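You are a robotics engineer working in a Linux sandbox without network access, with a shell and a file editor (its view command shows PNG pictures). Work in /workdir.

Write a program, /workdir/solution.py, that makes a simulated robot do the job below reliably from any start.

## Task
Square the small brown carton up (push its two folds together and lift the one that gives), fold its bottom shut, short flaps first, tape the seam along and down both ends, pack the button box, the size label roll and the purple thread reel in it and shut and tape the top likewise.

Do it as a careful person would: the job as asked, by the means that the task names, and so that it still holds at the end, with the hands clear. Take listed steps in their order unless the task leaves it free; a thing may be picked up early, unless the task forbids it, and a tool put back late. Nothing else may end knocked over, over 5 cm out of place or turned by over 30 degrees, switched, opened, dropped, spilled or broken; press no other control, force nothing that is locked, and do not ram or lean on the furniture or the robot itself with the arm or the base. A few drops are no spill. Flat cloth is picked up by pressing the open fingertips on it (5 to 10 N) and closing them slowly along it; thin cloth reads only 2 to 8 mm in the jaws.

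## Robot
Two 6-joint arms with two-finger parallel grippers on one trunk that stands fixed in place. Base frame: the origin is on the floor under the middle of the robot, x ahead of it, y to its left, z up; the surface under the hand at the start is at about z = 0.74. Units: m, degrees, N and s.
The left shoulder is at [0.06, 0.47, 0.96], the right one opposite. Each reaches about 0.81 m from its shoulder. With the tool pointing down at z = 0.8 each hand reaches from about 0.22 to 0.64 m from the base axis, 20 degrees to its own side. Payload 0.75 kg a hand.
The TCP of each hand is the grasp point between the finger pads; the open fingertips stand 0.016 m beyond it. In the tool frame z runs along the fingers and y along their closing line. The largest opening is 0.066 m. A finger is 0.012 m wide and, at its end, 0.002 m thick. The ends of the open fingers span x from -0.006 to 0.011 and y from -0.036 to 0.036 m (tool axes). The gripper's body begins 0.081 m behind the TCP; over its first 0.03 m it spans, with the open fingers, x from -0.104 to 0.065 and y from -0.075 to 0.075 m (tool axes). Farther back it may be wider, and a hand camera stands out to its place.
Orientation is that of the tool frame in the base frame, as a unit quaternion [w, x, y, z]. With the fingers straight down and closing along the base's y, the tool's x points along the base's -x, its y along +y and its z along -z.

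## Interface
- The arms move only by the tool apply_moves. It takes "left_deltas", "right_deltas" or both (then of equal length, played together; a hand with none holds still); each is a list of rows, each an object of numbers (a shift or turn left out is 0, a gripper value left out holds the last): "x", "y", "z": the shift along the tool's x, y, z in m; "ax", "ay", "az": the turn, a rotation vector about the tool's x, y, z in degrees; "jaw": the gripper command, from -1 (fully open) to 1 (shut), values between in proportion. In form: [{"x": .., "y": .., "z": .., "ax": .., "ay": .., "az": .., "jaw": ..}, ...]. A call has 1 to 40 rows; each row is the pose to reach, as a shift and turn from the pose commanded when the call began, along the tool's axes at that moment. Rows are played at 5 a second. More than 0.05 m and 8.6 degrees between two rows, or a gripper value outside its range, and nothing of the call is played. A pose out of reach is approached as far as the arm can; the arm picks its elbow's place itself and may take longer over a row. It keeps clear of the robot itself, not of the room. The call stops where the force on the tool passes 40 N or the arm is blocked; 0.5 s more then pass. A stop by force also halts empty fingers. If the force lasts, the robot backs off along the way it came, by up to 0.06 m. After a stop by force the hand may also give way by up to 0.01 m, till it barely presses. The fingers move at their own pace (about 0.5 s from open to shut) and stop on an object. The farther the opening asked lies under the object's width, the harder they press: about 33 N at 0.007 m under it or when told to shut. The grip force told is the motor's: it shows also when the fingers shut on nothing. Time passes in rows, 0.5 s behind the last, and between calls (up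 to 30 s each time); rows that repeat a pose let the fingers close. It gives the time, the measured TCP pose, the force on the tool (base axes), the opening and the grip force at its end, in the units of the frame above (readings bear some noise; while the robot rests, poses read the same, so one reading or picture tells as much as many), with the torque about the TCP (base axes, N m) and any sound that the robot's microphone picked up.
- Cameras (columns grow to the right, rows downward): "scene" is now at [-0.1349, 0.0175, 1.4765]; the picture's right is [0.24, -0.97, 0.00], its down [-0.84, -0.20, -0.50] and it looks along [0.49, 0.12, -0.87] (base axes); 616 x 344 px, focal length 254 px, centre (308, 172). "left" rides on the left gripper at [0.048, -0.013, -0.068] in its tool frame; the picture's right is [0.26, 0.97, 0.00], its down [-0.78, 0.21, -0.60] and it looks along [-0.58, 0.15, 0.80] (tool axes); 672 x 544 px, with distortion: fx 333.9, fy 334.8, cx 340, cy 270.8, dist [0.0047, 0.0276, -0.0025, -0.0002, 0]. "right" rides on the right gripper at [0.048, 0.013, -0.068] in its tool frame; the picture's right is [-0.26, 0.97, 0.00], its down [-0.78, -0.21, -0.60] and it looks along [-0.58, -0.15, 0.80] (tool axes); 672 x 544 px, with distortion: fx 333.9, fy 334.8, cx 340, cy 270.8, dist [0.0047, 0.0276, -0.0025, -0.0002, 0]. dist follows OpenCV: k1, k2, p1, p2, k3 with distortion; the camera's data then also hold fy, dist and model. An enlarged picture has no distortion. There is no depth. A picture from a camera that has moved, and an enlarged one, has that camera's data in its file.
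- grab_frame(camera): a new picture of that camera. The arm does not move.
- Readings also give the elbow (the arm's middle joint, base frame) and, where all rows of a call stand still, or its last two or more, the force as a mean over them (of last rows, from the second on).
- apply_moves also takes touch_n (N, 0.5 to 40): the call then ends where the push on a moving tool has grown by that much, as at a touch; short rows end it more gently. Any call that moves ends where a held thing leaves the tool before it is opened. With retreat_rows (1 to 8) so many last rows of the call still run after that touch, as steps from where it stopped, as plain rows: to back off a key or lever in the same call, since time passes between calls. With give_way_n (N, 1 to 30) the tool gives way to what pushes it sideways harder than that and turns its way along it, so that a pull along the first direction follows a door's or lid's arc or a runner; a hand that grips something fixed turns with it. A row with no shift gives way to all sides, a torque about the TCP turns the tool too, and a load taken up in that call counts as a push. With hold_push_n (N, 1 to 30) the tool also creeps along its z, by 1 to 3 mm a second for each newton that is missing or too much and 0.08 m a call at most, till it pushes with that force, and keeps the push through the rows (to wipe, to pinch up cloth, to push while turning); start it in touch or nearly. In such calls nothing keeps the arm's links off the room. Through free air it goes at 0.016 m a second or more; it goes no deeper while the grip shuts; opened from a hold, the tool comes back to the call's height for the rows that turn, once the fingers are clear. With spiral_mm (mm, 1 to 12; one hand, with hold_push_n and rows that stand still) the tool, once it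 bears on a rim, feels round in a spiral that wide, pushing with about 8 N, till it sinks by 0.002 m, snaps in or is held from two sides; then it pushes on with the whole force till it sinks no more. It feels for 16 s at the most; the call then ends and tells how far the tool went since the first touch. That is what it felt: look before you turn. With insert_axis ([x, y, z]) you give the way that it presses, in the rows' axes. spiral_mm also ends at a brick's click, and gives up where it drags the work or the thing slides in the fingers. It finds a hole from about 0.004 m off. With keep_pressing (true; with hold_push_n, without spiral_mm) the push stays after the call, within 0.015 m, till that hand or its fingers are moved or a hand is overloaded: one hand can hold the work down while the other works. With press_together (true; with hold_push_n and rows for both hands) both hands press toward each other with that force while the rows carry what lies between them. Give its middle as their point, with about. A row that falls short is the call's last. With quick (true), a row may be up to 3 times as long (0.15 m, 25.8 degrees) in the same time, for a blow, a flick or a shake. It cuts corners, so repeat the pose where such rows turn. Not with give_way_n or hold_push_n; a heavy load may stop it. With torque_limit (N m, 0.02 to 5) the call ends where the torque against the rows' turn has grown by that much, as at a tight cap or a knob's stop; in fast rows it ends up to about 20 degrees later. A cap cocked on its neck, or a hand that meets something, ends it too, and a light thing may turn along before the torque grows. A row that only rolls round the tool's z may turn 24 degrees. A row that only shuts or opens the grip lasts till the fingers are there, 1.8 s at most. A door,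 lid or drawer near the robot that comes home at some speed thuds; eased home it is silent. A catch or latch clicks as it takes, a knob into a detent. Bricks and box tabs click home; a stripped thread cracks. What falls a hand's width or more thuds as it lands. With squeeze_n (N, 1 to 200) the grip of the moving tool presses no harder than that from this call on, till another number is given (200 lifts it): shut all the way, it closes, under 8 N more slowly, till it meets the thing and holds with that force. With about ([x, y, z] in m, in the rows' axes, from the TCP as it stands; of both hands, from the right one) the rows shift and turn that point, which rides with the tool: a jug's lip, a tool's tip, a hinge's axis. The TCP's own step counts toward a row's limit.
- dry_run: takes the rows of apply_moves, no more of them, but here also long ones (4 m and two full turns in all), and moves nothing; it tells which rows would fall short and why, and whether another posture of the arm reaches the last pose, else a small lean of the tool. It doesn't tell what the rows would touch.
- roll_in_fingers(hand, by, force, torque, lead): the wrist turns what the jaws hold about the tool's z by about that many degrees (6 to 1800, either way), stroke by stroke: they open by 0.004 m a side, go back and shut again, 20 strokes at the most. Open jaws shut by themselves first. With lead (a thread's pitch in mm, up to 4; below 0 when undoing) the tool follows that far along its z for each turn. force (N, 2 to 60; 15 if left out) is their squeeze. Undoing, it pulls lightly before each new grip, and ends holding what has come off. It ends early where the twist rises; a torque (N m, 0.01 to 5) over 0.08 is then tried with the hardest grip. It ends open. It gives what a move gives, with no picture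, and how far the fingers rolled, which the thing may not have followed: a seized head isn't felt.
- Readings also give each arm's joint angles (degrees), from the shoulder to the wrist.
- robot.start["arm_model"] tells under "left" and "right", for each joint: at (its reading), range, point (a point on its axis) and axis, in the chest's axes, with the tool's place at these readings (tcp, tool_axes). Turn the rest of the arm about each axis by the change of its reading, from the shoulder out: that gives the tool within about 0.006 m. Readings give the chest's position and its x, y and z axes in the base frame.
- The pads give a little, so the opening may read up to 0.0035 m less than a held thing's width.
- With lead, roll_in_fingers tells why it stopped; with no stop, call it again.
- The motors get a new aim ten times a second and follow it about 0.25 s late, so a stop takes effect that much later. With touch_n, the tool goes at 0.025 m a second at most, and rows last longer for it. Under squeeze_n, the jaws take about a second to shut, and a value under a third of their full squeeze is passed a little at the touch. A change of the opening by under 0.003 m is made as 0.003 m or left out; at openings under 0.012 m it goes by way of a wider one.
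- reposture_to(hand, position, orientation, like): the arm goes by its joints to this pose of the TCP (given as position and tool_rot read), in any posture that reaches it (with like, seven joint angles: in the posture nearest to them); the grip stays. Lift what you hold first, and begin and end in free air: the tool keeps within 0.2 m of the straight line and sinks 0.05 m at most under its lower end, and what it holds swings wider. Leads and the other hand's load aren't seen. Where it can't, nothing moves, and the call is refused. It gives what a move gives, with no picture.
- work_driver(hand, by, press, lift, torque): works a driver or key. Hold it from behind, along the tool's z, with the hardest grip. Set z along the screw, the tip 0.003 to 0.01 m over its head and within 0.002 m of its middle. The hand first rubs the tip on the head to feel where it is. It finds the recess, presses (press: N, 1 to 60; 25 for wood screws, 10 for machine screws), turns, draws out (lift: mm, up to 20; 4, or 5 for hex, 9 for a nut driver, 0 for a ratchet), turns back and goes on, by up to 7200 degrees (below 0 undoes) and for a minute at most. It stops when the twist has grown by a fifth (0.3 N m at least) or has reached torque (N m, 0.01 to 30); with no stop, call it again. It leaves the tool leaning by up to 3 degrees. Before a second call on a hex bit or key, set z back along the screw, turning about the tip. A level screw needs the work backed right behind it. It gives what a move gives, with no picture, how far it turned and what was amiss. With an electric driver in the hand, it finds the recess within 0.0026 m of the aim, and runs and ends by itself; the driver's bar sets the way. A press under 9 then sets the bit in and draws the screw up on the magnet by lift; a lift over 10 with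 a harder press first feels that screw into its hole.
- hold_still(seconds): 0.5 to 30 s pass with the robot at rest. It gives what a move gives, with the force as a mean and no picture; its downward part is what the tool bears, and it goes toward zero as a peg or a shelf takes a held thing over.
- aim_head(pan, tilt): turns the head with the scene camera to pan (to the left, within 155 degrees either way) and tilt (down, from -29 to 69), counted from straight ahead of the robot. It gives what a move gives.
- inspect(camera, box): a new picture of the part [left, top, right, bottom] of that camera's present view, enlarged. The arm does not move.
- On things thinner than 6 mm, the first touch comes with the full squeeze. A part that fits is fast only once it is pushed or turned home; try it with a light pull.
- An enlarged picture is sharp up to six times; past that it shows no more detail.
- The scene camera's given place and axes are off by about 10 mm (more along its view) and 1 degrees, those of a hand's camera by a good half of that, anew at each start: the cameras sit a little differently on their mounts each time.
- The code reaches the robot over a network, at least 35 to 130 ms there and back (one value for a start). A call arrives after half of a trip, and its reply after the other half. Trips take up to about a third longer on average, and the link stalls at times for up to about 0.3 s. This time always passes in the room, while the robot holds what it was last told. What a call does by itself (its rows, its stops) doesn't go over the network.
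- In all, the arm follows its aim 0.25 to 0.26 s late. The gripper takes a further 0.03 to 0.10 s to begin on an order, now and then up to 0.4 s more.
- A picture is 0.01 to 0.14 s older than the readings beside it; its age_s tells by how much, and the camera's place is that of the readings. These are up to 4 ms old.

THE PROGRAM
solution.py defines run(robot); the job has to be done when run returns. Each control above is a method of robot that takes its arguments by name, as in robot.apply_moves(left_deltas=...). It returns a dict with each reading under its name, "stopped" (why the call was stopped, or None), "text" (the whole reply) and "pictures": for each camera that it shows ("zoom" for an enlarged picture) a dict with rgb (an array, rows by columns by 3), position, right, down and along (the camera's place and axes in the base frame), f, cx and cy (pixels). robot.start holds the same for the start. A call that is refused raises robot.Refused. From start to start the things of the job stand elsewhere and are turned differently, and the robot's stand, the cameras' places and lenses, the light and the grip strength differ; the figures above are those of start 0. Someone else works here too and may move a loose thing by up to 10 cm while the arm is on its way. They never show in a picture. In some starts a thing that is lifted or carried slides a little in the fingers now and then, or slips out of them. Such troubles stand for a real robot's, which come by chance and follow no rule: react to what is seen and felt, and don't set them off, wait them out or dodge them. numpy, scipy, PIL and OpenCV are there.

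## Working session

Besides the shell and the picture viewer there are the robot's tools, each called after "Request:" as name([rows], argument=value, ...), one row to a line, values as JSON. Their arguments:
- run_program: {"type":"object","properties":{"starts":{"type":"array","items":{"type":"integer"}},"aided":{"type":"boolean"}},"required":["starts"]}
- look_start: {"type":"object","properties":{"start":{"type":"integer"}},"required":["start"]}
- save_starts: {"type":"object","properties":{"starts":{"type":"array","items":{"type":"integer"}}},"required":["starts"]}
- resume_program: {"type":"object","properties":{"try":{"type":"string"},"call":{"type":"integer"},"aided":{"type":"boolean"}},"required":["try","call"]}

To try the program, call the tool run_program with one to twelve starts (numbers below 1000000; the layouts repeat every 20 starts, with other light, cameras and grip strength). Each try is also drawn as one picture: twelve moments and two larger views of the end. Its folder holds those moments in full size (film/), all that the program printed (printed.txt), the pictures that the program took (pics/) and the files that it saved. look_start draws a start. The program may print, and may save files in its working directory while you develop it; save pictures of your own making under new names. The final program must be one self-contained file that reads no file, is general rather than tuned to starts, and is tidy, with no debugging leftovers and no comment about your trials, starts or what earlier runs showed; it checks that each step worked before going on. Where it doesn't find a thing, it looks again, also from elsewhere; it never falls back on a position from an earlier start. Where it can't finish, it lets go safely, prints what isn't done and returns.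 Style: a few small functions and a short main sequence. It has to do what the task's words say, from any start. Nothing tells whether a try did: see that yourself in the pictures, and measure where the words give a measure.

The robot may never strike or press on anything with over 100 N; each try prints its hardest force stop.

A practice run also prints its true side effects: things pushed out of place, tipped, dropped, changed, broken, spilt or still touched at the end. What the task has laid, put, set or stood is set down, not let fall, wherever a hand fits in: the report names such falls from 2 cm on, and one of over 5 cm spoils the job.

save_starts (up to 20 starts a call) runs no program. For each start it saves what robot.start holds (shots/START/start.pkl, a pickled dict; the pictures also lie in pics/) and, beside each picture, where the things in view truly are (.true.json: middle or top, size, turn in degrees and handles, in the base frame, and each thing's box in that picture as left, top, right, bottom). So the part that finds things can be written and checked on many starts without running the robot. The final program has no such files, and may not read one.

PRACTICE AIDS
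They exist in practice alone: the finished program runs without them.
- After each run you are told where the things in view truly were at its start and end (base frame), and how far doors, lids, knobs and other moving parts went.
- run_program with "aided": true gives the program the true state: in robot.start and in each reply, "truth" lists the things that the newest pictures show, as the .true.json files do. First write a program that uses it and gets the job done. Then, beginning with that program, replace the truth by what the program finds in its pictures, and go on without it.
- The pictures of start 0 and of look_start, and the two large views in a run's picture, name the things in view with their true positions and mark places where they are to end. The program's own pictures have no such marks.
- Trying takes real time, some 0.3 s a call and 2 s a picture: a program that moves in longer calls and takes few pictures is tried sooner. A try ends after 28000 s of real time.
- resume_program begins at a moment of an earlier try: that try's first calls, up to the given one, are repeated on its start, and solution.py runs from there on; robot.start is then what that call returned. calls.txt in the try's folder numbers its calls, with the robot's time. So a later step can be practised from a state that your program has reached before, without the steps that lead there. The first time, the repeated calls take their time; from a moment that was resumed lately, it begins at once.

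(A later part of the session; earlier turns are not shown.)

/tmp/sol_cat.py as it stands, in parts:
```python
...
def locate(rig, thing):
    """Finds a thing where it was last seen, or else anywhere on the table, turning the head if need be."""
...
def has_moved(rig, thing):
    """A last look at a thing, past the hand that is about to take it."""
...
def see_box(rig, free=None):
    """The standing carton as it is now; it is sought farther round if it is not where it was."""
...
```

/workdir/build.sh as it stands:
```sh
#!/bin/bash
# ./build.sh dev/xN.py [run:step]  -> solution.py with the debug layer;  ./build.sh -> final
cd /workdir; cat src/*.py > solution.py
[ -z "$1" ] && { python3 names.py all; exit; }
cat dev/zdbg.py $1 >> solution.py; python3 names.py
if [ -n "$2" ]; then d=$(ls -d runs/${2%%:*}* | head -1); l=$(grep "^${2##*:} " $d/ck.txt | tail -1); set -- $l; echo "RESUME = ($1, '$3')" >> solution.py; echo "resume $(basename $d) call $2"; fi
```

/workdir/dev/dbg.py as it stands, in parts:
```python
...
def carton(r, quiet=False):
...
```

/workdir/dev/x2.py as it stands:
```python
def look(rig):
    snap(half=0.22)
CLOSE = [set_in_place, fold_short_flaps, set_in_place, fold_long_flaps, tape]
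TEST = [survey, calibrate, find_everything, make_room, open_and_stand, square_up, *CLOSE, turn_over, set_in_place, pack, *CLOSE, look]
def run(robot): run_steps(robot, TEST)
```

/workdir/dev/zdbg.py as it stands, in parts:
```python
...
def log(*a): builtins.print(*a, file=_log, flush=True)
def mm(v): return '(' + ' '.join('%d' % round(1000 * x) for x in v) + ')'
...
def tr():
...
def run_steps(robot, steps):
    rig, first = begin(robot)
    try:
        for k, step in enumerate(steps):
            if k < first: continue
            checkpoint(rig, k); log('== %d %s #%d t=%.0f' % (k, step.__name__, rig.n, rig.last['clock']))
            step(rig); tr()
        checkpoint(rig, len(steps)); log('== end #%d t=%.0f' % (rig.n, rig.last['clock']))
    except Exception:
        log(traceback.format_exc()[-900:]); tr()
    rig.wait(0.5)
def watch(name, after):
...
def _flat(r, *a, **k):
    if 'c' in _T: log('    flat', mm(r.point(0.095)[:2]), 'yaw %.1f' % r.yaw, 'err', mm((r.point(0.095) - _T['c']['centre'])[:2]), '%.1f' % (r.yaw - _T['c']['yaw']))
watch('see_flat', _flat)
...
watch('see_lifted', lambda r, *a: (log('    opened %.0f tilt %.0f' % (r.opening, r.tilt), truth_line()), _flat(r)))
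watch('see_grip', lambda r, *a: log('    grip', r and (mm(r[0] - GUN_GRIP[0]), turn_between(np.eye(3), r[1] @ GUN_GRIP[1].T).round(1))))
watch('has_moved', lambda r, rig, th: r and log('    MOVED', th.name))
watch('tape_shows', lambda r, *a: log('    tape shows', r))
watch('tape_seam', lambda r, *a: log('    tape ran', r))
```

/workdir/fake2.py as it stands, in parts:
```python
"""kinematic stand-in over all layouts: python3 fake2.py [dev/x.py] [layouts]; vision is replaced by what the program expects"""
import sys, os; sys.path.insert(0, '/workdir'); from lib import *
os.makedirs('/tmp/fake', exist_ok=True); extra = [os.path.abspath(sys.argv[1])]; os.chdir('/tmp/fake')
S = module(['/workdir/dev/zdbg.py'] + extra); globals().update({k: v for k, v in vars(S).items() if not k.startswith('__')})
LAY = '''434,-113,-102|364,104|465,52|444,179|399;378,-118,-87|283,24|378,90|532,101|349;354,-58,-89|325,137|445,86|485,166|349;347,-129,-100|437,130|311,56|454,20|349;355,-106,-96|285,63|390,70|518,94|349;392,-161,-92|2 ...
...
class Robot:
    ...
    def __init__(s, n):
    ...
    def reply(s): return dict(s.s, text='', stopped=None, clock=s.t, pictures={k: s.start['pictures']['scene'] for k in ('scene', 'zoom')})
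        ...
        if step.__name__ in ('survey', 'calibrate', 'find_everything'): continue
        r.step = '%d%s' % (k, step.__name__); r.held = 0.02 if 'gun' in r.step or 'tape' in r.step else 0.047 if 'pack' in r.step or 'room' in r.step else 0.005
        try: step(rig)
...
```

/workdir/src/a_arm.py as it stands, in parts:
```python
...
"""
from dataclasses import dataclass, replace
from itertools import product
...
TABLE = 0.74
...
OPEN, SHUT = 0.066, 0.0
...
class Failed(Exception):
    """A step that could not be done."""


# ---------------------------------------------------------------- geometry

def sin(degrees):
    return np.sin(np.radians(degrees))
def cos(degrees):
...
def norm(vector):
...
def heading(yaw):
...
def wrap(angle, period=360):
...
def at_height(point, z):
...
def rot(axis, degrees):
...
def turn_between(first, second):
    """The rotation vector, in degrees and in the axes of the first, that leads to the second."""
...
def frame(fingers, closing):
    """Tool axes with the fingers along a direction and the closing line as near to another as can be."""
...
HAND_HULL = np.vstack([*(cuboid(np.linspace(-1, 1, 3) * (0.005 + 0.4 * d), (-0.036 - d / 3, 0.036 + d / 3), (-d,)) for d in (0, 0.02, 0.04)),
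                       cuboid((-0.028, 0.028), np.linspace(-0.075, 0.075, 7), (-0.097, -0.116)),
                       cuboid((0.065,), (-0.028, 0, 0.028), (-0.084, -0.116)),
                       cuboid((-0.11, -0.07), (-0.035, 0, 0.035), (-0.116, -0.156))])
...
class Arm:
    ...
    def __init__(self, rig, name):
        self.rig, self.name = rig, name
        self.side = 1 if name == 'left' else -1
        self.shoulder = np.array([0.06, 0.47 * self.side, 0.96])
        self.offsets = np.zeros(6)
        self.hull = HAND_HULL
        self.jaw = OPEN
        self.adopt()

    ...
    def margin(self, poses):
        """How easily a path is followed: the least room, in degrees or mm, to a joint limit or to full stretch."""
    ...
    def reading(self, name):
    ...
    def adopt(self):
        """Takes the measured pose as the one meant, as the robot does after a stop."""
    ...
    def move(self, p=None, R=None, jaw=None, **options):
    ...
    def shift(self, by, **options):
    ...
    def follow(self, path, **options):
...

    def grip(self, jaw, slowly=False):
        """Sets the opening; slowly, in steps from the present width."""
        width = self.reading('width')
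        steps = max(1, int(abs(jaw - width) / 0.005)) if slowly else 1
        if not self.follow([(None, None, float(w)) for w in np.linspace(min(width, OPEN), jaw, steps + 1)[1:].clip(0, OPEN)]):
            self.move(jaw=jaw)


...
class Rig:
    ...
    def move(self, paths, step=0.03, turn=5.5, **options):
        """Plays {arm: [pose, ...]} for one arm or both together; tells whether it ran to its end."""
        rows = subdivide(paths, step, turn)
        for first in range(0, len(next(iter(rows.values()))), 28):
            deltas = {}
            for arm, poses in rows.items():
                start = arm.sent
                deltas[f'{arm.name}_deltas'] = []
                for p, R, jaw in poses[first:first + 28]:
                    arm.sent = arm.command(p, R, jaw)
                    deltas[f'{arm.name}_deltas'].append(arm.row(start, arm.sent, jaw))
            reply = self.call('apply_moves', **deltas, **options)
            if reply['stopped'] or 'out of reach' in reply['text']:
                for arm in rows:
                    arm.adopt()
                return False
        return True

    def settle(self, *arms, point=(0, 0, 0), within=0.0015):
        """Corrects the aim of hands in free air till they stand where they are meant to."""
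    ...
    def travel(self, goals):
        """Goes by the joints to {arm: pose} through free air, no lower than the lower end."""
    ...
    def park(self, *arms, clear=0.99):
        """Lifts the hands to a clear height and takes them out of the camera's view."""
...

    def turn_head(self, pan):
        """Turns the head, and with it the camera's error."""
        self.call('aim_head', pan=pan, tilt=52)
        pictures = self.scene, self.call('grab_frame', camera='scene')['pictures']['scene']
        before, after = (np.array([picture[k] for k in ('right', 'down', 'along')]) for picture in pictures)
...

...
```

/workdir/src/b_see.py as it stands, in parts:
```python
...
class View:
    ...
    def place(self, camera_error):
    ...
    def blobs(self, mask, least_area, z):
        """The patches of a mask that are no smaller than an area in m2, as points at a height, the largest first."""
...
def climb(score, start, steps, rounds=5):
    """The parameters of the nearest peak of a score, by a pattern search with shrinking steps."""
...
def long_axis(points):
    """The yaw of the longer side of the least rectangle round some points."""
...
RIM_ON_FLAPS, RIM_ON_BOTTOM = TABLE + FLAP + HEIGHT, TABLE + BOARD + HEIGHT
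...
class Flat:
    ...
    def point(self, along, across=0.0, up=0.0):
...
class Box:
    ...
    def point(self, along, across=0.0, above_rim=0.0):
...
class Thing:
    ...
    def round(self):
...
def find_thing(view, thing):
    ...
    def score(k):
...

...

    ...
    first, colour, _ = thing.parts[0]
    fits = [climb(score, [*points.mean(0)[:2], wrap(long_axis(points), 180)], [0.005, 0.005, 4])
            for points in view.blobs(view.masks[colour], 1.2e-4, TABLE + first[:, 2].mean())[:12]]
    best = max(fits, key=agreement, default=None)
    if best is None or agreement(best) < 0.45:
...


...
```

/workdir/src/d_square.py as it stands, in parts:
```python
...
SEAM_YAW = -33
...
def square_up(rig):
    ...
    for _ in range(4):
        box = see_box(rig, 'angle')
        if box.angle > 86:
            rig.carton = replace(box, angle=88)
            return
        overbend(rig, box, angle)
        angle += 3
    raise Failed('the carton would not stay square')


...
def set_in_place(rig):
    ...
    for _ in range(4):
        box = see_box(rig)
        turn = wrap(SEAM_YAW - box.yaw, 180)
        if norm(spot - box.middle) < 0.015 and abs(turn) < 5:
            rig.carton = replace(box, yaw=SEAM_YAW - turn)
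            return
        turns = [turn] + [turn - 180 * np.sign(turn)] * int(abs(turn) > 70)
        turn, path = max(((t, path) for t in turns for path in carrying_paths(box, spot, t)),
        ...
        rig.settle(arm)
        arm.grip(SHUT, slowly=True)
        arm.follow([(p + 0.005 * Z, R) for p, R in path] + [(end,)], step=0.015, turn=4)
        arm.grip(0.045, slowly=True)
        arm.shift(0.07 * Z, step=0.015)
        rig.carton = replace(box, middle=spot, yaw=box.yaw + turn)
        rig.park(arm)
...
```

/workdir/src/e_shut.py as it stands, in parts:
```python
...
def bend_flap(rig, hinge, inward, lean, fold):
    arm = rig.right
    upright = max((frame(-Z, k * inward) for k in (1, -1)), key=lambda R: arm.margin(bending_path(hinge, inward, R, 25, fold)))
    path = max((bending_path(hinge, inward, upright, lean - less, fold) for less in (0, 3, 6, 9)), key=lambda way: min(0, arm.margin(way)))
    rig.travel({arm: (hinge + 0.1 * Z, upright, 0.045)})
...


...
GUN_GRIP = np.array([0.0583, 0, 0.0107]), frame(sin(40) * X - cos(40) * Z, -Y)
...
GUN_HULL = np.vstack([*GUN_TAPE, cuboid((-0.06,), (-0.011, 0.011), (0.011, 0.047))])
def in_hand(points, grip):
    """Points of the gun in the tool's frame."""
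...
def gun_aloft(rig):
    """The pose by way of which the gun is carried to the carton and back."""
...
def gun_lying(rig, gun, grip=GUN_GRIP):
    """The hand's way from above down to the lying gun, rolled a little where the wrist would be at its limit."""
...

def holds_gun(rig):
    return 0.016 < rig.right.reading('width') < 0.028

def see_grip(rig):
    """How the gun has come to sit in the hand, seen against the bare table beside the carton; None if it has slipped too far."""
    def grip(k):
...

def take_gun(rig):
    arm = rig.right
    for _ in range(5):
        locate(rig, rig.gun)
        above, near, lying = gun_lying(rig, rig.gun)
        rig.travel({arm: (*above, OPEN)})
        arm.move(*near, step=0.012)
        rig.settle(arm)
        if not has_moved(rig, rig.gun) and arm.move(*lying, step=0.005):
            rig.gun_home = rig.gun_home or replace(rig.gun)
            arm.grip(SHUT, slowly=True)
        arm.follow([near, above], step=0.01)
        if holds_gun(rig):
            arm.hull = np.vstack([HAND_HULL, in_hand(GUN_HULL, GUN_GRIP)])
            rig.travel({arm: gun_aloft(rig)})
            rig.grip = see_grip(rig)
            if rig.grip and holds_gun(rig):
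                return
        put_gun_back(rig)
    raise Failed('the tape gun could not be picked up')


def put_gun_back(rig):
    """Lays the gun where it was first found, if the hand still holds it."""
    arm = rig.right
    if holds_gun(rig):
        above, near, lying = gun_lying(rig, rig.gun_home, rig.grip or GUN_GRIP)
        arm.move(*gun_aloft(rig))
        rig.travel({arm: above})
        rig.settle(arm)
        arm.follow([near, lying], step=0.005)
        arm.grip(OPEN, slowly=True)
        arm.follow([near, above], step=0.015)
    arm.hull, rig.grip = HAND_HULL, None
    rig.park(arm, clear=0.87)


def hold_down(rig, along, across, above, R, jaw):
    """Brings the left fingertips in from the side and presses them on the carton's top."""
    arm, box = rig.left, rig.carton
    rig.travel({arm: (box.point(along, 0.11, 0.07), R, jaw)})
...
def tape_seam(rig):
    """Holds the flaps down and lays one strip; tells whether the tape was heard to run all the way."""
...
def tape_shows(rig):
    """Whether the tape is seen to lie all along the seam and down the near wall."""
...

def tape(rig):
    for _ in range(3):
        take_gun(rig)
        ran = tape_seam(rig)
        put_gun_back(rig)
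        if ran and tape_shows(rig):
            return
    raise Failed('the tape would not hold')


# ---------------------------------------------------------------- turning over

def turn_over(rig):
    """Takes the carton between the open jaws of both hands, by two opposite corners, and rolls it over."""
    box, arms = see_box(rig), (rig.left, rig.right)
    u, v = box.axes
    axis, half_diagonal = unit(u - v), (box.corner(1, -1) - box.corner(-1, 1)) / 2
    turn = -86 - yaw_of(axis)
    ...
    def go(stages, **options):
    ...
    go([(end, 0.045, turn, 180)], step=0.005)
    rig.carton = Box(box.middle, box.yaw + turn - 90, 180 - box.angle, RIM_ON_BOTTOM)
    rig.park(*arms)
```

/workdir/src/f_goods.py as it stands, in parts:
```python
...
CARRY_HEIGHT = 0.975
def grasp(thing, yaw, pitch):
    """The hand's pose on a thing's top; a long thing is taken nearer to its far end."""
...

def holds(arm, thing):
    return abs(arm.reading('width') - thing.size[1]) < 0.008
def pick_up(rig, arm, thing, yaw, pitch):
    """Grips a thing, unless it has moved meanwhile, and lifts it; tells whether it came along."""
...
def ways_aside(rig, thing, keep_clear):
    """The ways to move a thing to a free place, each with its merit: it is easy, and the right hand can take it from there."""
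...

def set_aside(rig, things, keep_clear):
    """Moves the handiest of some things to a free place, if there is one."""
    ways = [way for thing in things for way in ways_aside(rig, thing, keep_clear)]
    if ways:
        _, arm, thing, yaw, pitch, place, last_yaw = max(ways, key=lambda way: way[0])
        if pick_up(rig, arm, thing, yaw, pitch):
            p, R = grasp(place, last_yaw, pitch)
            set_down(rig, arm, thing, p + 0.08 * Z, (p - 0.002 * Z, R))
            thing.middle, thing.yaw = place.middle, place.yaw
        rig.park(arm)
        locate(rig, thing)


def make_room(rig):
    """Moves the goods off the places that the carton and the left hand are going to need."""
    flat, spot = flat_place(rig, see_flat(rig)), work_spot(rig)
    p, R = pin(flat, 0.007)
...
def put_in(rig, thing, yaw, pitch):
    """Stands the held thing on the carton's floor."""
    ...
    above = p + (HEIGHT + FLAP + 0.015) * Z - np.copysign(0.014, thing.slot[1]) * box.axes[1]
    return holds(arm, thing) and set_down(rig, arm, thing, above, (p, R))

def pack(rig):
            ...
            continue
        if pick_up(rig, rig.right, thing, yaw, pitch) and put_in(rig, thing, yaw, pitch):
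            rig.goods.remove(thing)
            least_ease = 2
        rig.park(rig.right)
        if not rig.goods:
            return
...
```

```bash
cd /workdir && python3 - <<'E'
s=open('src/a_arm.py').read()
s=s.replace('''    """A step that could not be done."""
''','''    """A step that could not be done."""


class Dropped(Failed):
    """What a hand was carrying has slipped out of it."""
''')
s=s.replace("""        self.hull = HAND_HULL
        self.jaw = OPEN
""","""        self.hull, self.carrying, self.jaw = HAND_HULL, False, OPEN
""")
s=s.replace('''    def grip(self, jaw, slowly=False):
        """Sets the opening; slowly, in steps from the present width."""
        width = self.reading('width')
        steps = max(1, int(abs(jaw - width) / 0.005)) if slowly else 1
        if not self.follow([(None, None, float(w)) for w in np.linspace(min(width, OPEN), jaw, steps + 1)[1:].clip(0, OPEN)]):
            self.move(jaw=jaw)
''','''    def grip(self, jaw):
        """Sets the opening, slowly."""
        self.hull, self.carrying = HAND_HULL, False
        for _ in range(3):
            width = min(self.reading('width'), OPEN)
            steps = max(1, int(abs(jaw - width) / 0.005))
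            if self.follow([(None, None, float(w)) for w in np.linspace(width, jaw, steps + 1)[1:].clip(0, OPEN)]):
                return

    def take(self, least_width):
        """Shuts the fingers on something that is to be carried."""
        self.grip(SHUT)
        if self.reading('width') < least_width:
            raise Dropped('the fingers shut on nothing')
        self.carrying = True
''')
s=s.replace("""                for arm in rows:
                    arm.adopt()
                return False
""","""                for arm in rows:
                    arm.adopt()
                if 'held thing' in str(reply['stopped']) and any(arm.carrying for arm in rows):
                    raise Dropped('something slipped out of the fingers')
                return False
""")
s=s.replace('''    def turn_head(self, pan):''','''    def withdraw(self):
        """Opens the hands where they are and parks them."""
        for arm in (self.right, self.left):
            if norm(arm.p - self.PARK[arm.name]) > 0.02:
                arm.grip(min(OPEN, arm.reading('width') + 0.012))
                arm.shift(0.03 * Z, step=0.006)
                self.park(arm)

    def turn_head(self, pan):''')
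open('src/a_arm.py','w').write(s)
import re
for f in ('d_square','e_shut','f_goods'):
    s=open('src/%s.py'%f).read().replace(", slowly=True","")
    open('src/%s.py'%f,'w').write(s)

s=open('src/d_square.py').read()
s=s.replace("""        box = see_box(rig, 'angle')
        if box.angle > 86:
            rig.carton = replace(box, angle=88)
            return
""","""        box = see_box(rig, 'angle')
        if box.angle > 86:
            return
""")
s=s.replace("""        box = see_box(rig)
        turn = wrap(SEAM_YAW - box.yaw, 180)
        if norm(spot - box.middle) < 0.015 and abs(turn) < 5:
            rig.carton = replace(box, yaw=SEAM_YAW - turn)
            return
""","""        box = see_box(rig, 'angle')
        turn = wrap(SEAM_YAW - box.yaw, 180)
        if norm(spot - box.middle) < 0.015 and abs(turn) < 5 and 78 < box.angle < 94:
            rig.carton = replace(box, yaw=SEAM_YAW - turn, angle=90)
            return
""")
s=s.replace("arm.follow([(p + 0.005 * Z, R) for p, R in path]","arm.follow([(p + 0.014 * Z, R) for p, R in path]")
s=s.replace("""rig.carton = replace(box, middle=spot, yaw=box.yaw + turn)""","""rig.carton = replace(box, middle=spot, yaw=box.yaw + turn, angle=88)""")
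open('src/d_square.py','w').write(s)

s=open('src/e_shut.py').read()
s=s.replace("180 - box.angle, RIM_ON_BOTTOM","90, RIM_ON_BOTTOM")
a=s.index("def holds_gun"); b=s.index("def see_grip")
s=s[:a]+s[b:]
a=s.index("def take_gun(rig):"); b=s.index("def hold_down")
s=s[:a]+'''def take_gun(rig):
    """Picks the gun up and sees how it sits; tells whether it is fit to work with."""
    arm, (above, near, lying) = rig.right, gun_lying(rig, rig.gun)
    rig.travel({arm: (*above, OPEN)})
    arm.move(*near, step=0.012)
    rig.settle(arm)
    if has_moved(rig, rig.gun) or not arm.move(*lying, step=0.005):
        raise Dropped('the tape gun is not where it was')
    rig.gun_home = rig.gun_home or replace(rig.gun)
    arm.take(0.016)
    arm.hull = np.vstack([HAND_HULL, in_hand(GUN_HULL, GUN_GRIP)])
    arm.follow([near, above], step=0.01)
    rig.travel({arm: gun_aloft(rig)})
    rig.grip = see_grip(rig)
    return rig.grip is not None


def put_gun_back(rig):
    arm, (above, near, lying) = rig.right, gun_lying(rig, rig.gun_home, rig.grip or GUN_GRIP)
    arm.move(*gun_aloft(rig))
    rig.travel({arm: above})
    rig.settle(arm)
    arm.follow([near, lying], step=0.005)
    arm.grip(OPEN)
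    arm.follow([near, above], step=0.015)
    rig.park(arm, clear=0)


def sliding_paths(gun, home):
    """The ways in which a hand that holds the handle from above can slide the lying gun home."""
    turn = wrap(home.yaw - gun.yaw)
    stages = [replace(gun, middle=gun.point(0.09) + k * (home.point(0.09) - gun.point(0.09)) - 0.09 * heading(gun.yaw + k * turn),
                      yaw=gun.yaw + k * turn) for k in np.linspace(0, 1, 13)]
    for count, flip, lean in product((13, 7), (1, -1), (0, 20, 40, -15)):
        R = frame(sin(lean) * X - cos(lean) * Z, flip * Y)
        yield [(stage.point(0.035 + 0.0005 * lean, 0, 0.014), rot(Z, stage.yaw) @ R) for stage in stages[:count]]


def tidy_gun(rig):
    """Finds the gun, and slides it back to where it was first found if it has fallen elsewhere."""
    arm, home = rig.right, rig.gun_home
    for _ in range(4):
        locate(rig, rig.gun)
        if home is None or norm(rig.gun.point(0.09) - home.point(0.09)) < 0.025 and abs(wrap(rig.gun.yaw - home.yaw)) < 12:
            return
        path = max(sliding_paths(rig.gun, home), key=lambda way: min(5, arm.margin(way)) + len(way) / 3)
        rig.travel({arm: (path[0][0] + 0.09 * Z, path[0][1], OPEN)})
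        rig.settle(arm)
        arm.move(path[0][0], step=0.008)
        arm.grip(SHUT)
        arm.follow([(p + 0.004 * Z, R) for p, R in path] + path[-1:], step=0.012, turn=4)
        arm.grip(OPEN)
        rig.park(arm)


'''+s[b:]
a=s.index("def tape(rig):"); b=s.index("# ---------------------------------------------------------------- turning over")
s=s[:a]+'''def tape(rig):
    """Tapes the seam, anew where the gun slips or the strip falls short, and leaves the gun in its place."""
    tidy_gun(rig)
    for _ in range(6):
        ran = False
        try:
            ran = take_gun(rig) and tape_seam(rig)
            put_gun_back(rig)
        except Dropped:
            rig.withdraw()
        tidy_gun(rig)
        if ran and tape_shows(rig):
            return
    raise Failed('the tape would not hold')


'''+s[b:]
open('src/e_shut.py','w').write(s)

s=open('src/b_see.py').read()
s=s.replace("""    fits = [climb(score, [*points.mean(0)[:2], wrap(long_axis(points), 180)], [0.005, 0.005, 4])
            for points in view.blobs(view.masks[colour], 1.2e-4, TABLE + first[:, 2].mean())[:12]]
""","""    fits = [climb(score, [*points.mean(0)[:2], wrap(long_axis(points), 180) + turn], [0.005, 0.005, 4])
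            for points in view.blobs(view.masks[colour], 1.2e-4, TABLE + first[:, 2].mean())[:12] for turn in (0, 180)]
""")
open('src/b_see.py','w').write(s)
E
sed -n '/^def pick_up/,/^def free_places/p' src/f_goods.py
```

```text
def pick_up(rig, arm, thing, yaw, pitch):
    """Grips a thing, unless it has moved meanwhile, and lifts it; tells whether it came along."""
    p, R = grasp(thing, yaw, pitch)
    rig.travel({arm: (at_height(p, CARRY_HEIGHT), R, OPEN)})
    arm.move(p + 0.06 * Z, R)
    rig.settle(arm)
    if not has_moved(rig, thing) and arm.move(p, step=0.008):
        arm.grip(SHUT)
    arm.follow([(p + 0.05 * Z, R), (at_height(p, CARRY_HEIGHT),)], step=0.015)
    return holds(arm, thing)


def set_down(rig, arm, thing, above, pose):
    """Lowers the held thing from a pose above its place and lets go; tells whether it was held till then."""
    p, R = pose
    rig.travel({arm: (at_height(above, CARRY_HEIGHT), R)})
    arm.move(above, R)
    rig.settle(arm)
    arm.follow([(p + 0.06 * Z,), (p,)], step=0.006)
    held = holds(arm, thing)
    arm.grip(thing.size[1] + 0.01)
    arm.follow([(p + 0.06 * Z, R), (above,)], step=0.01)
    return held


def free_places(rig, thing, keep_clear):
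```

```bash
cd /workdir && python3 - <<'E'
s=open('src/f_goods.py').read()
a=s.index("def holds(arm"); b=s.index("def free_places")
s=s[:a]+'''def pick_up(rig, arm, thing, yaw, pitch):
    p, R = grasp(thing, yaw, pitch)
    rig.travel({arm: (at_height(p, CARRY_HEIGHT), R, OPEN)})
    arm.move(p + 0.06 * Z, R)
    rig.settle(arm)
    if has_moved(rig, thing) or not arm.move(p, step=0.008):
        raise Dropped(f'{thing.name} is not where it was')
    arm.take(thing.size[1] - 0.008)
    arm.move(p + 0.05 * Z, step=0.015)


def set_down(rig, arm, thing, above, pose):
    """Lowers the held thing from a point above its place, till it is there or stands on something, and lets go."""
    p, R = pose
    arm.move(above, R)
    rig.settle(arm)
    arm.move(p + 0.06 * Z, step=0.008)
    for _ in range(3):
        if arm.move(p, step=0.005, touch_n=15):
            break
    arm.grip(thing.size[1] + 0.01)
    arm.follow([(p + 0.06 * Z, R), (above,)], step=0.01)


'''+s[b:]
a=s.index("def set_aside"); b=s.index("def make_room")
s=s[:a]+'''def set_aside(rig, things, keep_clear):
    """Moves the handiest of some things to a free place, if there is one."""
    ways = [way for thing in things for way in ways_aside(rig, thing, keep_clear)]
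    if ways:
        _, arm, thing, yaw, pitch, place, last_yaw = max(ways, key=lambda way: way[0])
        p, R = grasp(place, last_yaw, pitch)
        with rig.attempt():
            pick_up(rig, arm, thing, yaw, pitch)
            arm.shift(0.035 * Z)
            rig.travel({arm: (p + 0.085 * Z, R)})
            set_down(rig, arm, thing, p + 0.08 * Z, (p - 0.002 * Z, R))
            thing.middle, thing.yaw = place.middle, place.yaw
        locate(rig, thing)


'''+s[b:]
s=s.replace("""    arm = rig.right
    rig.travel({arm: (at_height(rig.carton.middle""","""    arm = rig.right
    arm.move(at_height(arm.p, CARRY_HEIGHT), step=0.02)
    rig.travel({arm: (at_height(rig.carton.middle""")
s=s.replace("    return holds(arm, thing) and set_down(rig, arm, thing, above, (p, R))","    set_down(rig, arm, thing, above, (p, R))")
s=s.replace("""        if pick_up(rig, rig.right, thing, yaw, pitch) and put_in(rig, thing, yaw, pitch):
            rig.goods.remove(thing)
            least_ease = 2
        rig.park(rig.right)
""","""        with rig.attempt():
            pick_up(rig, rig.right, thing, yaw, pitch)
            put_in(rig, thing, yaw, pitch)
            rig.goods.remove(thing)
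            least_ease = 2
""")
open('src/f_goods.py','w').write(s)

s=open('src/a_arm.py').read()
a=s.index("    def withdraw(self):"); b=s.index("    def turn_head")
s=s[:a]+'''    def withdraw(self):
        """Lets go of whatever is held and parks the hands."""
        for arm in (self.right, self.left):
            if arm.carrying:
                arm.grip(OPEN)
            if norm(arm.p - self.PARK[arm.name]) > 0.02:
                self.park(arm)

    @contextmanager
    def attempt(self):
        """A piece of work that is given up where its thing slips away; the hands are parked after it."""
        with suppress(Dropped):
            yield
        self.withdraw()

'''+s[b:]
s=s.replace("from dataclasses import","from contextlib import contextmanager, suppress\nfrom dataclasses import")
s=s.replace('''    """What a hand was carrying has slipped out of it."""''','''    """What a hand was to carry has been missed or has slipped out of it."""''')
s=s.replace("""        self.grip(SHUT)
        if self.reading('width') < least_width:
            raise Dropped('the fingers shut on nothing')
        self.carrying = True
""","""        self.grip(SHUT)
        self.carrying = True
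        if self.reading('width') < least_width:
            raise Dropped('the fingers shut on nothing')
""")
open('src/a_arm.py','w').write(s)
s=open('src/e_shut.py').read()
s=s.replace("""        try:
            ran = take_gun(rig) and tape_seam(rig)
            put_gun_back(rig)
        except Dropped:
            rig.withdraw()
""","""        with rig.attempt():
            ran = take_gun(rig) and tape_seam(rig)
            put_gun_back(rig)
""")
open('src/e_shut.py','w').write(s)
s=open('dev/zdbg.py').read()
s=s.replace("watch('see_grip', lambda r, *a: log('    grip', r and (mm(r[0] - GUN_GRIP[0]), turn_between(np.eye(3), r[1] @ GUN_GRIP[1].T).round(1))))","watch('see_grip', lambda r, *a: log('    GRIP', r and (mm(r[0] - GUN_GRIP[0]), turn_between(np.eye(3), r[1] @ GUN_GRIP[1].T).round(1))))\nDropped.__init__ = lambda self, why: (log('  #%d DROPPED' % G[0].n, why), Exception.__init__(self, why))[1]")
s=s.replace("log('    tape shows', r)","log('    TAPE shows', r)").replace("log('    tape ran', r)","log('    TAPE ran', r)").replace("log('    flat',","log('    Flat',")
s=s.replace("log(traceback.format_exc()[-900:]); tr()","e = sys.exc_info(); log('FAILED', repr(e[1]), ' < '.join('%s:%d' % (f.name, f.lineno) for f in traceback.extract_tb(e[2])[::-1][:5])); tr()")
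open('dev/zdbg.py','w').write(s)
s=open('fake2.py').read()
s=s.replace("r.held = 0.02 if","r.held = 0.022 if")
open('fake2.py','w').write(s)
E
cat > ls.sh <<'E'
#!/bin/bash
# short log: run [tail] [width]
d=$(ls -d /workdir/runs/$1* | tail -1); echo "-- $(basename $d)"
uniq $d/log.txt | grep -v "^     true\|    the .* err" | sed 's/ flaps \[0. 0.\]//; s/ angle 90.0//; s/; the commanded.*//; s/stopped in //; s/true angle/ta/' | tail -${2:-30} | cut -c1-${3:-130}
E
./fk.sh | grep -v "^t=" | grep -v "4open\|reach\|q2" | cut -c1-110; ./build.sh dev/x2.py
```

```text
11turn_over          L thread reel     6 lay 14 @1354 | lays 14 lines 1354
13pack               L leaflet       -22 lay 8 @1396 | lays 1,4,7,8 lines 1396,1398,1399
13pack               L leaflet       -58 lay 13 @1396 | lays 10,11,13 lines 1394,1396,1398,1399,1442,T1443
17fold_long_flaps    R BOX            11 lay 13 @P1120 | lays 13,16 lines P1120
17fold_long_flaps    R BOX            11 lay 5 @P1120 | lays 3,5,8 lines P1120
```

```bash
cd /workdir && wc -l src/*.py && cat src/a_arm.py
```

```text
  388 src/a_arm.py
  323 src/b_see.py
  144 src/c_cal.py
  193 src/d_square.py
  304 src/e_shut.py
  146 src/f_goods.py
 1498 total
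"""Squares up a flat carton, tapes its bottom, packs three things in it and tapes it shut.

All poses are those of the fingertips, in the base frame: (position, tool axes, jaw opening).
The scene camera and the arms' joint offsets are calibrated against each other at the start.
"""
from contextlib import contextmanager, suppress
from dataclasses import dataclass, replace
from itertools import product

import cv2
import numpy as np
from scipy.optimize import least_squares, minimize
from scipy.spatial.transform import Rotation

X, Y, Z = np.eye(3)
TABLE = 0.74
DECK_EDGE, DECK_TOP = 0.176, 0.845
OPEN, SHUT = 0.066, 0.0
TCP_TO_TIP = 0.016


class Failed(Exception):
    """A step that could not be done."""


class Dropped(Failed):
    """What a hand was to carry has been missed or has slipped out of it."""


# ---------------------------------------------------------------- geometry

def sin(degrees):
    return np.sin(np.radians(degrees))


def cos(degrees):
    return np.cos(np.radians(degrees))


def norm(vector):
    return float(np.linalg.norm(vector))


def unit(vector):
    return np.asarray(vector, float) / norm(vector)


def heading(yaw):
    return np.array([cos(yaw), sin(yaw), 0.0])


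def yaw_of(vector):
    return float(np.degrees(np.arctan2(vector[1], vector[0])))


def wrap(angle, period=360):
    return (angle + period / 2) % period - period / 2


def at_height(point, z):
    return np.array([point[0], point[1], z], float)


def rot(axis, degrees):
    return Rotation.from_rotvec(unit(axis) * np.radians(degrees)).as_matrix()


def turn_between(first, second):
    """The rotation vector, in degrees and in the axes of the first, that leads to the second."""
    return np.degrees(Rotation.from_matrix(first.T @ second).as_rotvec())


def frame(fingers, closing):
    """Tool axes with the fingers along a direction and the closing line as near to another as can be."""
    z = unit(fingers)
    y = unit(closing - z * (z @ closing))
    return np.column_stack([np.cross(y, z), y, z])


def aim(yaw, pitch):
    """Tool axes with the fingers toward yaw, pitched down, the closing line level and the big camera on top."""
    return frame(cos(pitch) * heading(yaw) - sin(pitch) * Z, heading(yaw + 90))


def cuboid(xs, ys, zs):
    return np.array(list(product(xs, ys, zs)), float)


def cylinder(radius, heights, x=0.0, y=0.0):
    return np.array([[x + radius * cos(a), y + radius * sin(a), z] for z in heights for a in range(0, 360, 15)])


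# points on the open fingers, their rail, the small camera and the big one
HAND_HULL = np.vstack([*(cuboid(np.linspace(-1, 1, 3) * (0.005 + 0.4 * d), (-0.036 - d / 3, 0.036 + d / 3), (-d,)) for d in (0, 0.02, 0.04)),
                       cuboid((-0.028, 0.028), np.linspace(-0.075, 0.075, 7), (-0.097, -0.116)),
                       cuboid((0.065,), (-0.028, 0, 0.028), (-0.084, -0.116)),
                       cuboid((-0.11, -0.07), (-0.035, 0, 0.035), (-0.116, -0.156))])


# ---------------------------------------------------------------- arms

class Arm:
    """One arm: its kinematics, the pose that it is meant to have and the pose that it was last sent."""
    UPPER, FORE, HAND, KINK, REACH = 0.30594, 0.3, 0.21575, 11.25, 0.602
    LIMITS = np.array([[-175, 175], [-104, 100], [2, 178], [-175, 175], [8, 126], [-175, 175]], float)
    FRICTION = np.array([0.18, 0.62, 0.4, 0.2, 0.15, 0.22])
    DROOP = np.array([0, 0.5, 0, 0, 0, 0])
    ELBOW_FLEX = 3.5

    def __init__(self, rig, name):
        self.rig, self.name = rig, name
        self.side = 1 if name == 'left' else -1
        self.shoulder = np.array([0.06, 0.47 * self.side, 0.96])
        self.offsets = np.zeros(6)
        self.hull, self.carrying, self.jaw = HAND_HULL, False, OPEN
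        self.adopt()

    def links(self, q):
        """The level direction of the arm's plane, and the forearm's axes."""
        out = heading(-self.side * q[0])
        fore, across = sin(q[1] + q[2]) * out + cos(q[1] + q[2]) * Z, np.cross(Z, out)
        return out, np.column_stack([np.cross(across, fore), across, fore])

    def forward(self, q):
        out, fore = self.links(q)
        wrist = [-self.side * q[3], q[4], -self.side * q[5]]
        axes = fore @ Rotation.from_euler('ZYZ', wrist, degrees=True).as_matrix()
        elbow = self.shoulder + self.UPPER * (sin(q[1] + self.KINK) * out + cos(q[1] + self.KINK) * Z)
        return elbow + self.FORE * fore[:, 2] + self.HAND * axes[:, 2], axes

    def stretch(self, p, R):
        """The way from the shoulder to the wrist, its angle from upright, and how much farther the arm would reach."""
        d = p - self.HAND * R[:, 2] - self.shoulder
        slope = np.degrees(np.arccos(d[2] / norm(d)))
        return d, slope, min(self.REACH, (self.UPPER + self.FORE) * cos(max(0, slope - 81))) - norm(d)

    def inverse(self, p, R, near=None):
        """Joint angles for a pose, or for the nearest one in reach; without near, the wrist is not flipped."""
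        d, slope, spare = self.stretch(p, R)
        span = norm(d) + min(0, spare)
        upper, fore = (np.degrees(np.arccos((a * a + span * span - b * b) / (2 * a * span)))
                       for a, b in ((self.UPPER, self.FORE), (self.FORE, self.UPPER)))
        arm = [-self.side * yaw_of(d), slope - upper - self.KINK, upper + fore + self.KINK]
        M = self.links(arm)[1].T @ R
        q = np.array([*arm, -self.side * yaw_of(M[:, 2]), np.degrees(np.arccos(np.clip(M[2, 2], -1, 1))),
                      -self.side * yaw_of(M[2] * [-1, 1, 0])])
        if near is None:
            return q
        flipped = q * [1, 1, 1, 1, -1, 1] + [0, 0, 0, 180, 0, 180]
        return near + min((wrap(k - near) for k in (q, flipped)), key=norm)

    def error(self, q):
        """By how much the true joint angles exceed their readings."""
        out, fore = self.links(q)
        lever = out @ (self.FORE * fore[:, 2] + self.HAND * self.forward(q)[1][:, 2])
        return self.offsets + [0, 0, self.ELBOW_FLEX * (lever - 0.36), 0, 0, 0]

    def margin(self, poses):
        """How easily a path is followed: the least room, in degrees or mm, to a joint limit or to full stretch."""
        q = np.degrees(np.unwrap(np.radians([self.inverse(p, R) for p, R, *_ in poses]), axis=0))
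        spare = min(self.stretch(p, R)[2] for p, R, *_ in poses)
        return min((q - self.LIMITS[:, 0]).min(), (self.LIMITS[:, 1] - q).min(), 1000 * spare)

    def lowest(self, p, R):
        return p[2] + (self.hull @ R[2]).min()

    def deck_room(self, p, R):
        """How far the hand keeps off the robot's deck, as the robot itself reckons it."""
        q = self.inverse(p, R)
        p, R = self.forward(q - self.error(q))
        corners = p + self.hull @ R.T
        return np.maximum(corners[:, 0] - DECK_EDGE, corners[:, 2] - DECK_TOP).min()

    def reading(self, name):
        return self.rig.last[f'{self.name}_{name}']

    def read_joints(self):
        w, x, y, z = self.reading('tool_rot')
        R = Rotation.from_quat([x, y, z, w]).as_matrix()
        coarse = np.delete(self.reading('joint angles'), 2)
        return self.inverse(np.array(self.reading('position')) + TCP_TO_TIP * R[:, 2], R, coarse)

    def measured(self):
        """The pose that the hand truly has."""
        q = self.read_joints()
        return self.forward(q + self.error(q))

    def where(self, point=(0, 0, 0)):
        p, R = self.measured()
        return p + R @ point

    def raw(self, q):
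        """The TCP pose that the motors read at these motor angles."""
        p, R = self.forward(q)
        return p - TCP_TO_TIP * R[:, 2], R

    def adopt(self):
        """Takes the measured pose as the one meant, as the robot does after a stop."""
        q = self.read_joints()
        self.q, self.sent = q + self.error(q), self.raw(q)
        self.p, self.R = self.forward(self.q)
        self.bias, self.sliding, self.in_step = np.zeros(3), np.zeros(6), False

    def command(self, p, R, jaw):
        """Makes a pose the one meant and gives what to send for it, allowing for offsets, droop and friction."""
        q = self.inverse(p + self.bias, R, self.q)
        self.sliding = np.clip(self.sliding + (q - self.q) / 0.08, -1, 1)
        self.p, self.R, self.jaw, self.q = p, R, jaw, q
        motor = q - self.error(q) - self.DROOP + self.FRICTION * self.sliding
        motor[2] = max(motor[2], 18.0)
        return self.raw(motor)

    def row(self, start, pose, jaw):
        values = (*(start[1].T @ (pose[0] - start[0])), *turn_between(start[1], pose[1]), 1 - 2 * jaw / OPEN)
        return dict(zip(('x', 'y', 'z', 'ax', 'ay', 'az', 'jaw'), map(float, values)))

    def move(self, p=None, R=None, jaw=None, **options):
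        return self.rig.move({self: [(p, R, jaw)]}, **options)

    def shift(self, by, **options):
        return self.move(self.p + by, **options)

    def follow(self, path, **options):
        return self.rig.move({self: path}, **options)

    def creep(self, points):
        """Goes through points that lie close together, correcting its aim at each."""
        for p in points:
            self.move(p, step=0.003)
            self.bias = self.bias + 0.8 * (self.p - self.where())

    def feel(self):
        """Lowers the hand till it touches, twice at the same height, and gives that height."""
        for _ in range(4):
            height = self.p[2]
            if not self.shift(-0.03 * Z, step=0.003, touch_n=12) and self.p[2] > height - 0.002:
                return self.p[2]
        raise Failed('nothing was felt under the hand')

    def grip(self, jaw):
        """Sets the opening, slowly."""
        self.hull, self.carrying = HAND_HULL, False
        for _ in range(3):
            width = min(self.reading('width'), OPEN)
            steps = max(1, int(abs(jaw - width) / 0.005))
            if self.follow([(None, None, float(w)) for w in np.linspace(width, jaw, steps + 1)[1:].clip(0, OPEN)]):
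                return

    def take(self, least_width):
        """Shuts the fingers on something that is to be carried."""
        self.grip(SHUT)
        self.carrying = True
        if self.reading('width') < least_width:
            raise Dropped('the fingers shut on nothing')


def fill_in(arm, path):
    """The way points of a path, behind the arm's present pose, with what is left out kept from before."""
    poses = [(arm.p, arm.R, arm.jaw)]
    for point in path:
        point = tuple(point) + (None,) * (3 - len(point))
        poses.append(tuple(old if new is None else new for new, old in zip(point, poses[-1])))
    return poses


def subdivide(paths, step, turn):
    """Cuts the arms' paths alike into rows that shift and turn no more than step and turn."""
    full = {arm: fill_in(arm, path) for arm, path in paths.items()}
    rows = {arm: [] for arm in paths}
    for k in range(len(next(iter(paths.values())))):
        legs = {arm: (poses[k + 1][0] - poses[k][0], turn_between(poses[k][1], poses[k + 1][1])) for arm, poses in full.items()}
        count = int(max(max(norm(d) / step, norm(r) / turn) for d, r in legs.values()) + 0.999) or 1
        for arm, (d, r) in legs.items():
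            (p, R, _), jaw = full[arm][k], full[arm][k + 1][2]
            rows[arm] += [(p + d * t, R @ Rotation.from_rotvec(np.radians(r) * t).as_matrix(), jaw)
                          for t in np.arange(1, count + 1) / count]
    return rows


class Rig:
    """The robot: both arms, the scene camera and what was heard."""
    PARK = {'left': np.array([0.27, 0.36, 1.06]), 'right': np.array([0.27, -0.54, 1.06])}

    def __init__(self, robot):
        self.robot, self.last, self.heard = robot, robot.start, ''
        self.left, self.right = Arm(self, 'left'), Arm(self, 'right')
        self.camera_error, self.colour_gain, self.scene = np.zeros(6), np.ones(3), robot.start['pictures']['scene']
        self.carton = self.gun = self.gun_home = self.grip = self.goods = self.spot = self.back = None

    def call(self, name, **arguments):
        reply = getattr(self.robot, name)(**arguments)
        if 'left_position' in reply:
            self.last = reply
        self.heard += str(reply.get('heard') or '')
        return reply

    def wait(self, seconds):
        self.call('hold_still', seconds=seconds)

    def move(self, paths, step=0.03, turn=5.5, **options):
        """Plays {arm: [pose, ...]} for one arm or both together; tells whether it ran to its end."""
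        rows = subdivide(paths, step, turn)
        for first in range(0, len(next(iter(rows.values()))), 28):
            deltas = {}
            for arm, poses in rows.items():
                start = arm.sent
                deltas[f'{arm.name}_deltas'] = []
                for p, R, jaw in poses[first:first + 28]:
                    arm.sent = arm.command(p, R, jaw)
                    deltas[f'{arm.name}_deltas'].append(arm.row(start, arm.sent, jaw))
            reply = self.call('apply_moves', **deltas, **options)
            if reply['stopped'] or 'out of reach' in reply['text']:
                for arm in rows:
                    arm.adopt()
                if 'held thing' in str(reply['stopped']) and any(arm.carrying for arm in rows):
                    raise Dropped('something slipped out of the fingers')
                return False
        return True

    def settle(self, *arms, point=(0, 0, 0), within=0.0015):
        """Corrects the aim of hands in free air till they stand where they are meant to."""
        for _ in range(4):
            misses = {arm: arm.p + arm.R @ point - arm.where(point) for arm in arms}
            misses = {arm: miss for arm, miss in misses.items() if norm(miss) > within}
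            if not misses:
                return
            for arm, miss in misses.items():
                arm.bias = arm.bias + 0.8 * miss * min(1, 0.015 / norm(miss))
            self.move({arm: [()] for arm in misses})

    def travel(self, goals):
        """Goes by the joints to {arm: pose} through free air, no lower than the lower end."""
        ends = {arm: arm.inverse(*goal[:2]) for arm, goal in goals.items()}
        count = 1 + int(max(np.abs(q - arm.q).max() for arm, q in ends.items()) / 4)
        paths = {}
        for arm, q in ends.items():
            poses = [arm.forward(k) for k in np.linspace(arm.q, q, count + 1)]
            floor = min(arm.lowest(*poses[0]), arm.lowest(*poses[-1]))
            paths[arm] = [(p + max(0, floor - arm.lowest(p, R)) * Z, R, *goals[arm][2:]) for p, R in poses[1:]]
            arm.bias = np.zeros(3)
        if not self.move(paths):
            raise Failed('an arm was held up on its way')

    def park(self, *arms, clear=0.99):
        """Lifts the hands to a clear height and takes them out of the camera's view."""
        self.move({arm: [(arm.p + max(0, min(0.14, clear - arm.lowest(arm.p, arm.R))) * Z,)] for arm in arms})
        self.travel({arm: (self.PARK[arm.name], aim(-40 * arm.side, 75)) for arm in arms})
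        for arm in arms:
            if not arm.in_step:
                x, y, z, w = map(float, Rotation.from_matrix(arm.sent[1]).as_quat())
                self.call('reposture_to', hand=arm.name, position=arm.sent[0].tolist(), orientation=[w, x, y, z],
                          like=np.insert(arm.q, 2, 0).tolist())
                arm.in_step = True

    def withdraw(self):
        """Lets go of whatever is held and parks the hands."""
        for arm in (self.right, self.left):
            if arm.carrying:
                arm.grip(OPEN)
            if norm(arm.p - self.PARK[arm.name]) > 0.02:
                self.park(arm)

    @contextmanager
    def attempt(self):
        """A piece of work that is given up where its thing slips away; the hands are parked after it."""
        with suppress(Dropped):
            yield
        self.withdraw()

    def turn_head(self, pan):
        """Turns the head, and with it the camera's error."""
        self.call('aim_head', pan=pan, tilt=52)
        pictures = self.scene, self.call('grab_frame', camera='scene')['pictures']['scene']
        before, after = (np.array([picture[k] for k in ('right', 'down', 'along')]) for picture in pictures)
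        self.scene, self.camera_error = pictures[1], (self.camera_error.reshape(2, 3) @ before.T @ after).ravel()

    def overview(self, pan):
        self.turn_head(pan)
        return self.look(at_height(0.56 * heading(pan) - 0.1 * X, TABLE), 0.5)

    def look(self, point, half_width):
        """An enlarged picture of the scene round a point."""
        whole = View(self.scene, self.camera_error, self.colour_gain)
        half = whole.f * half_width / norm(point - whole.origin) * np.array([1, 0.56])
        middle = np.clip(whole.project(point), half, whole.val.shape[::-1] - half)
        box = [int(k) for k in (*(middle - half), *(middle + half))]
        return View(self.call('inspect', camera='scene', box=box)['pictures']['zoom'], self.camera_error, self.colour_gain)
```

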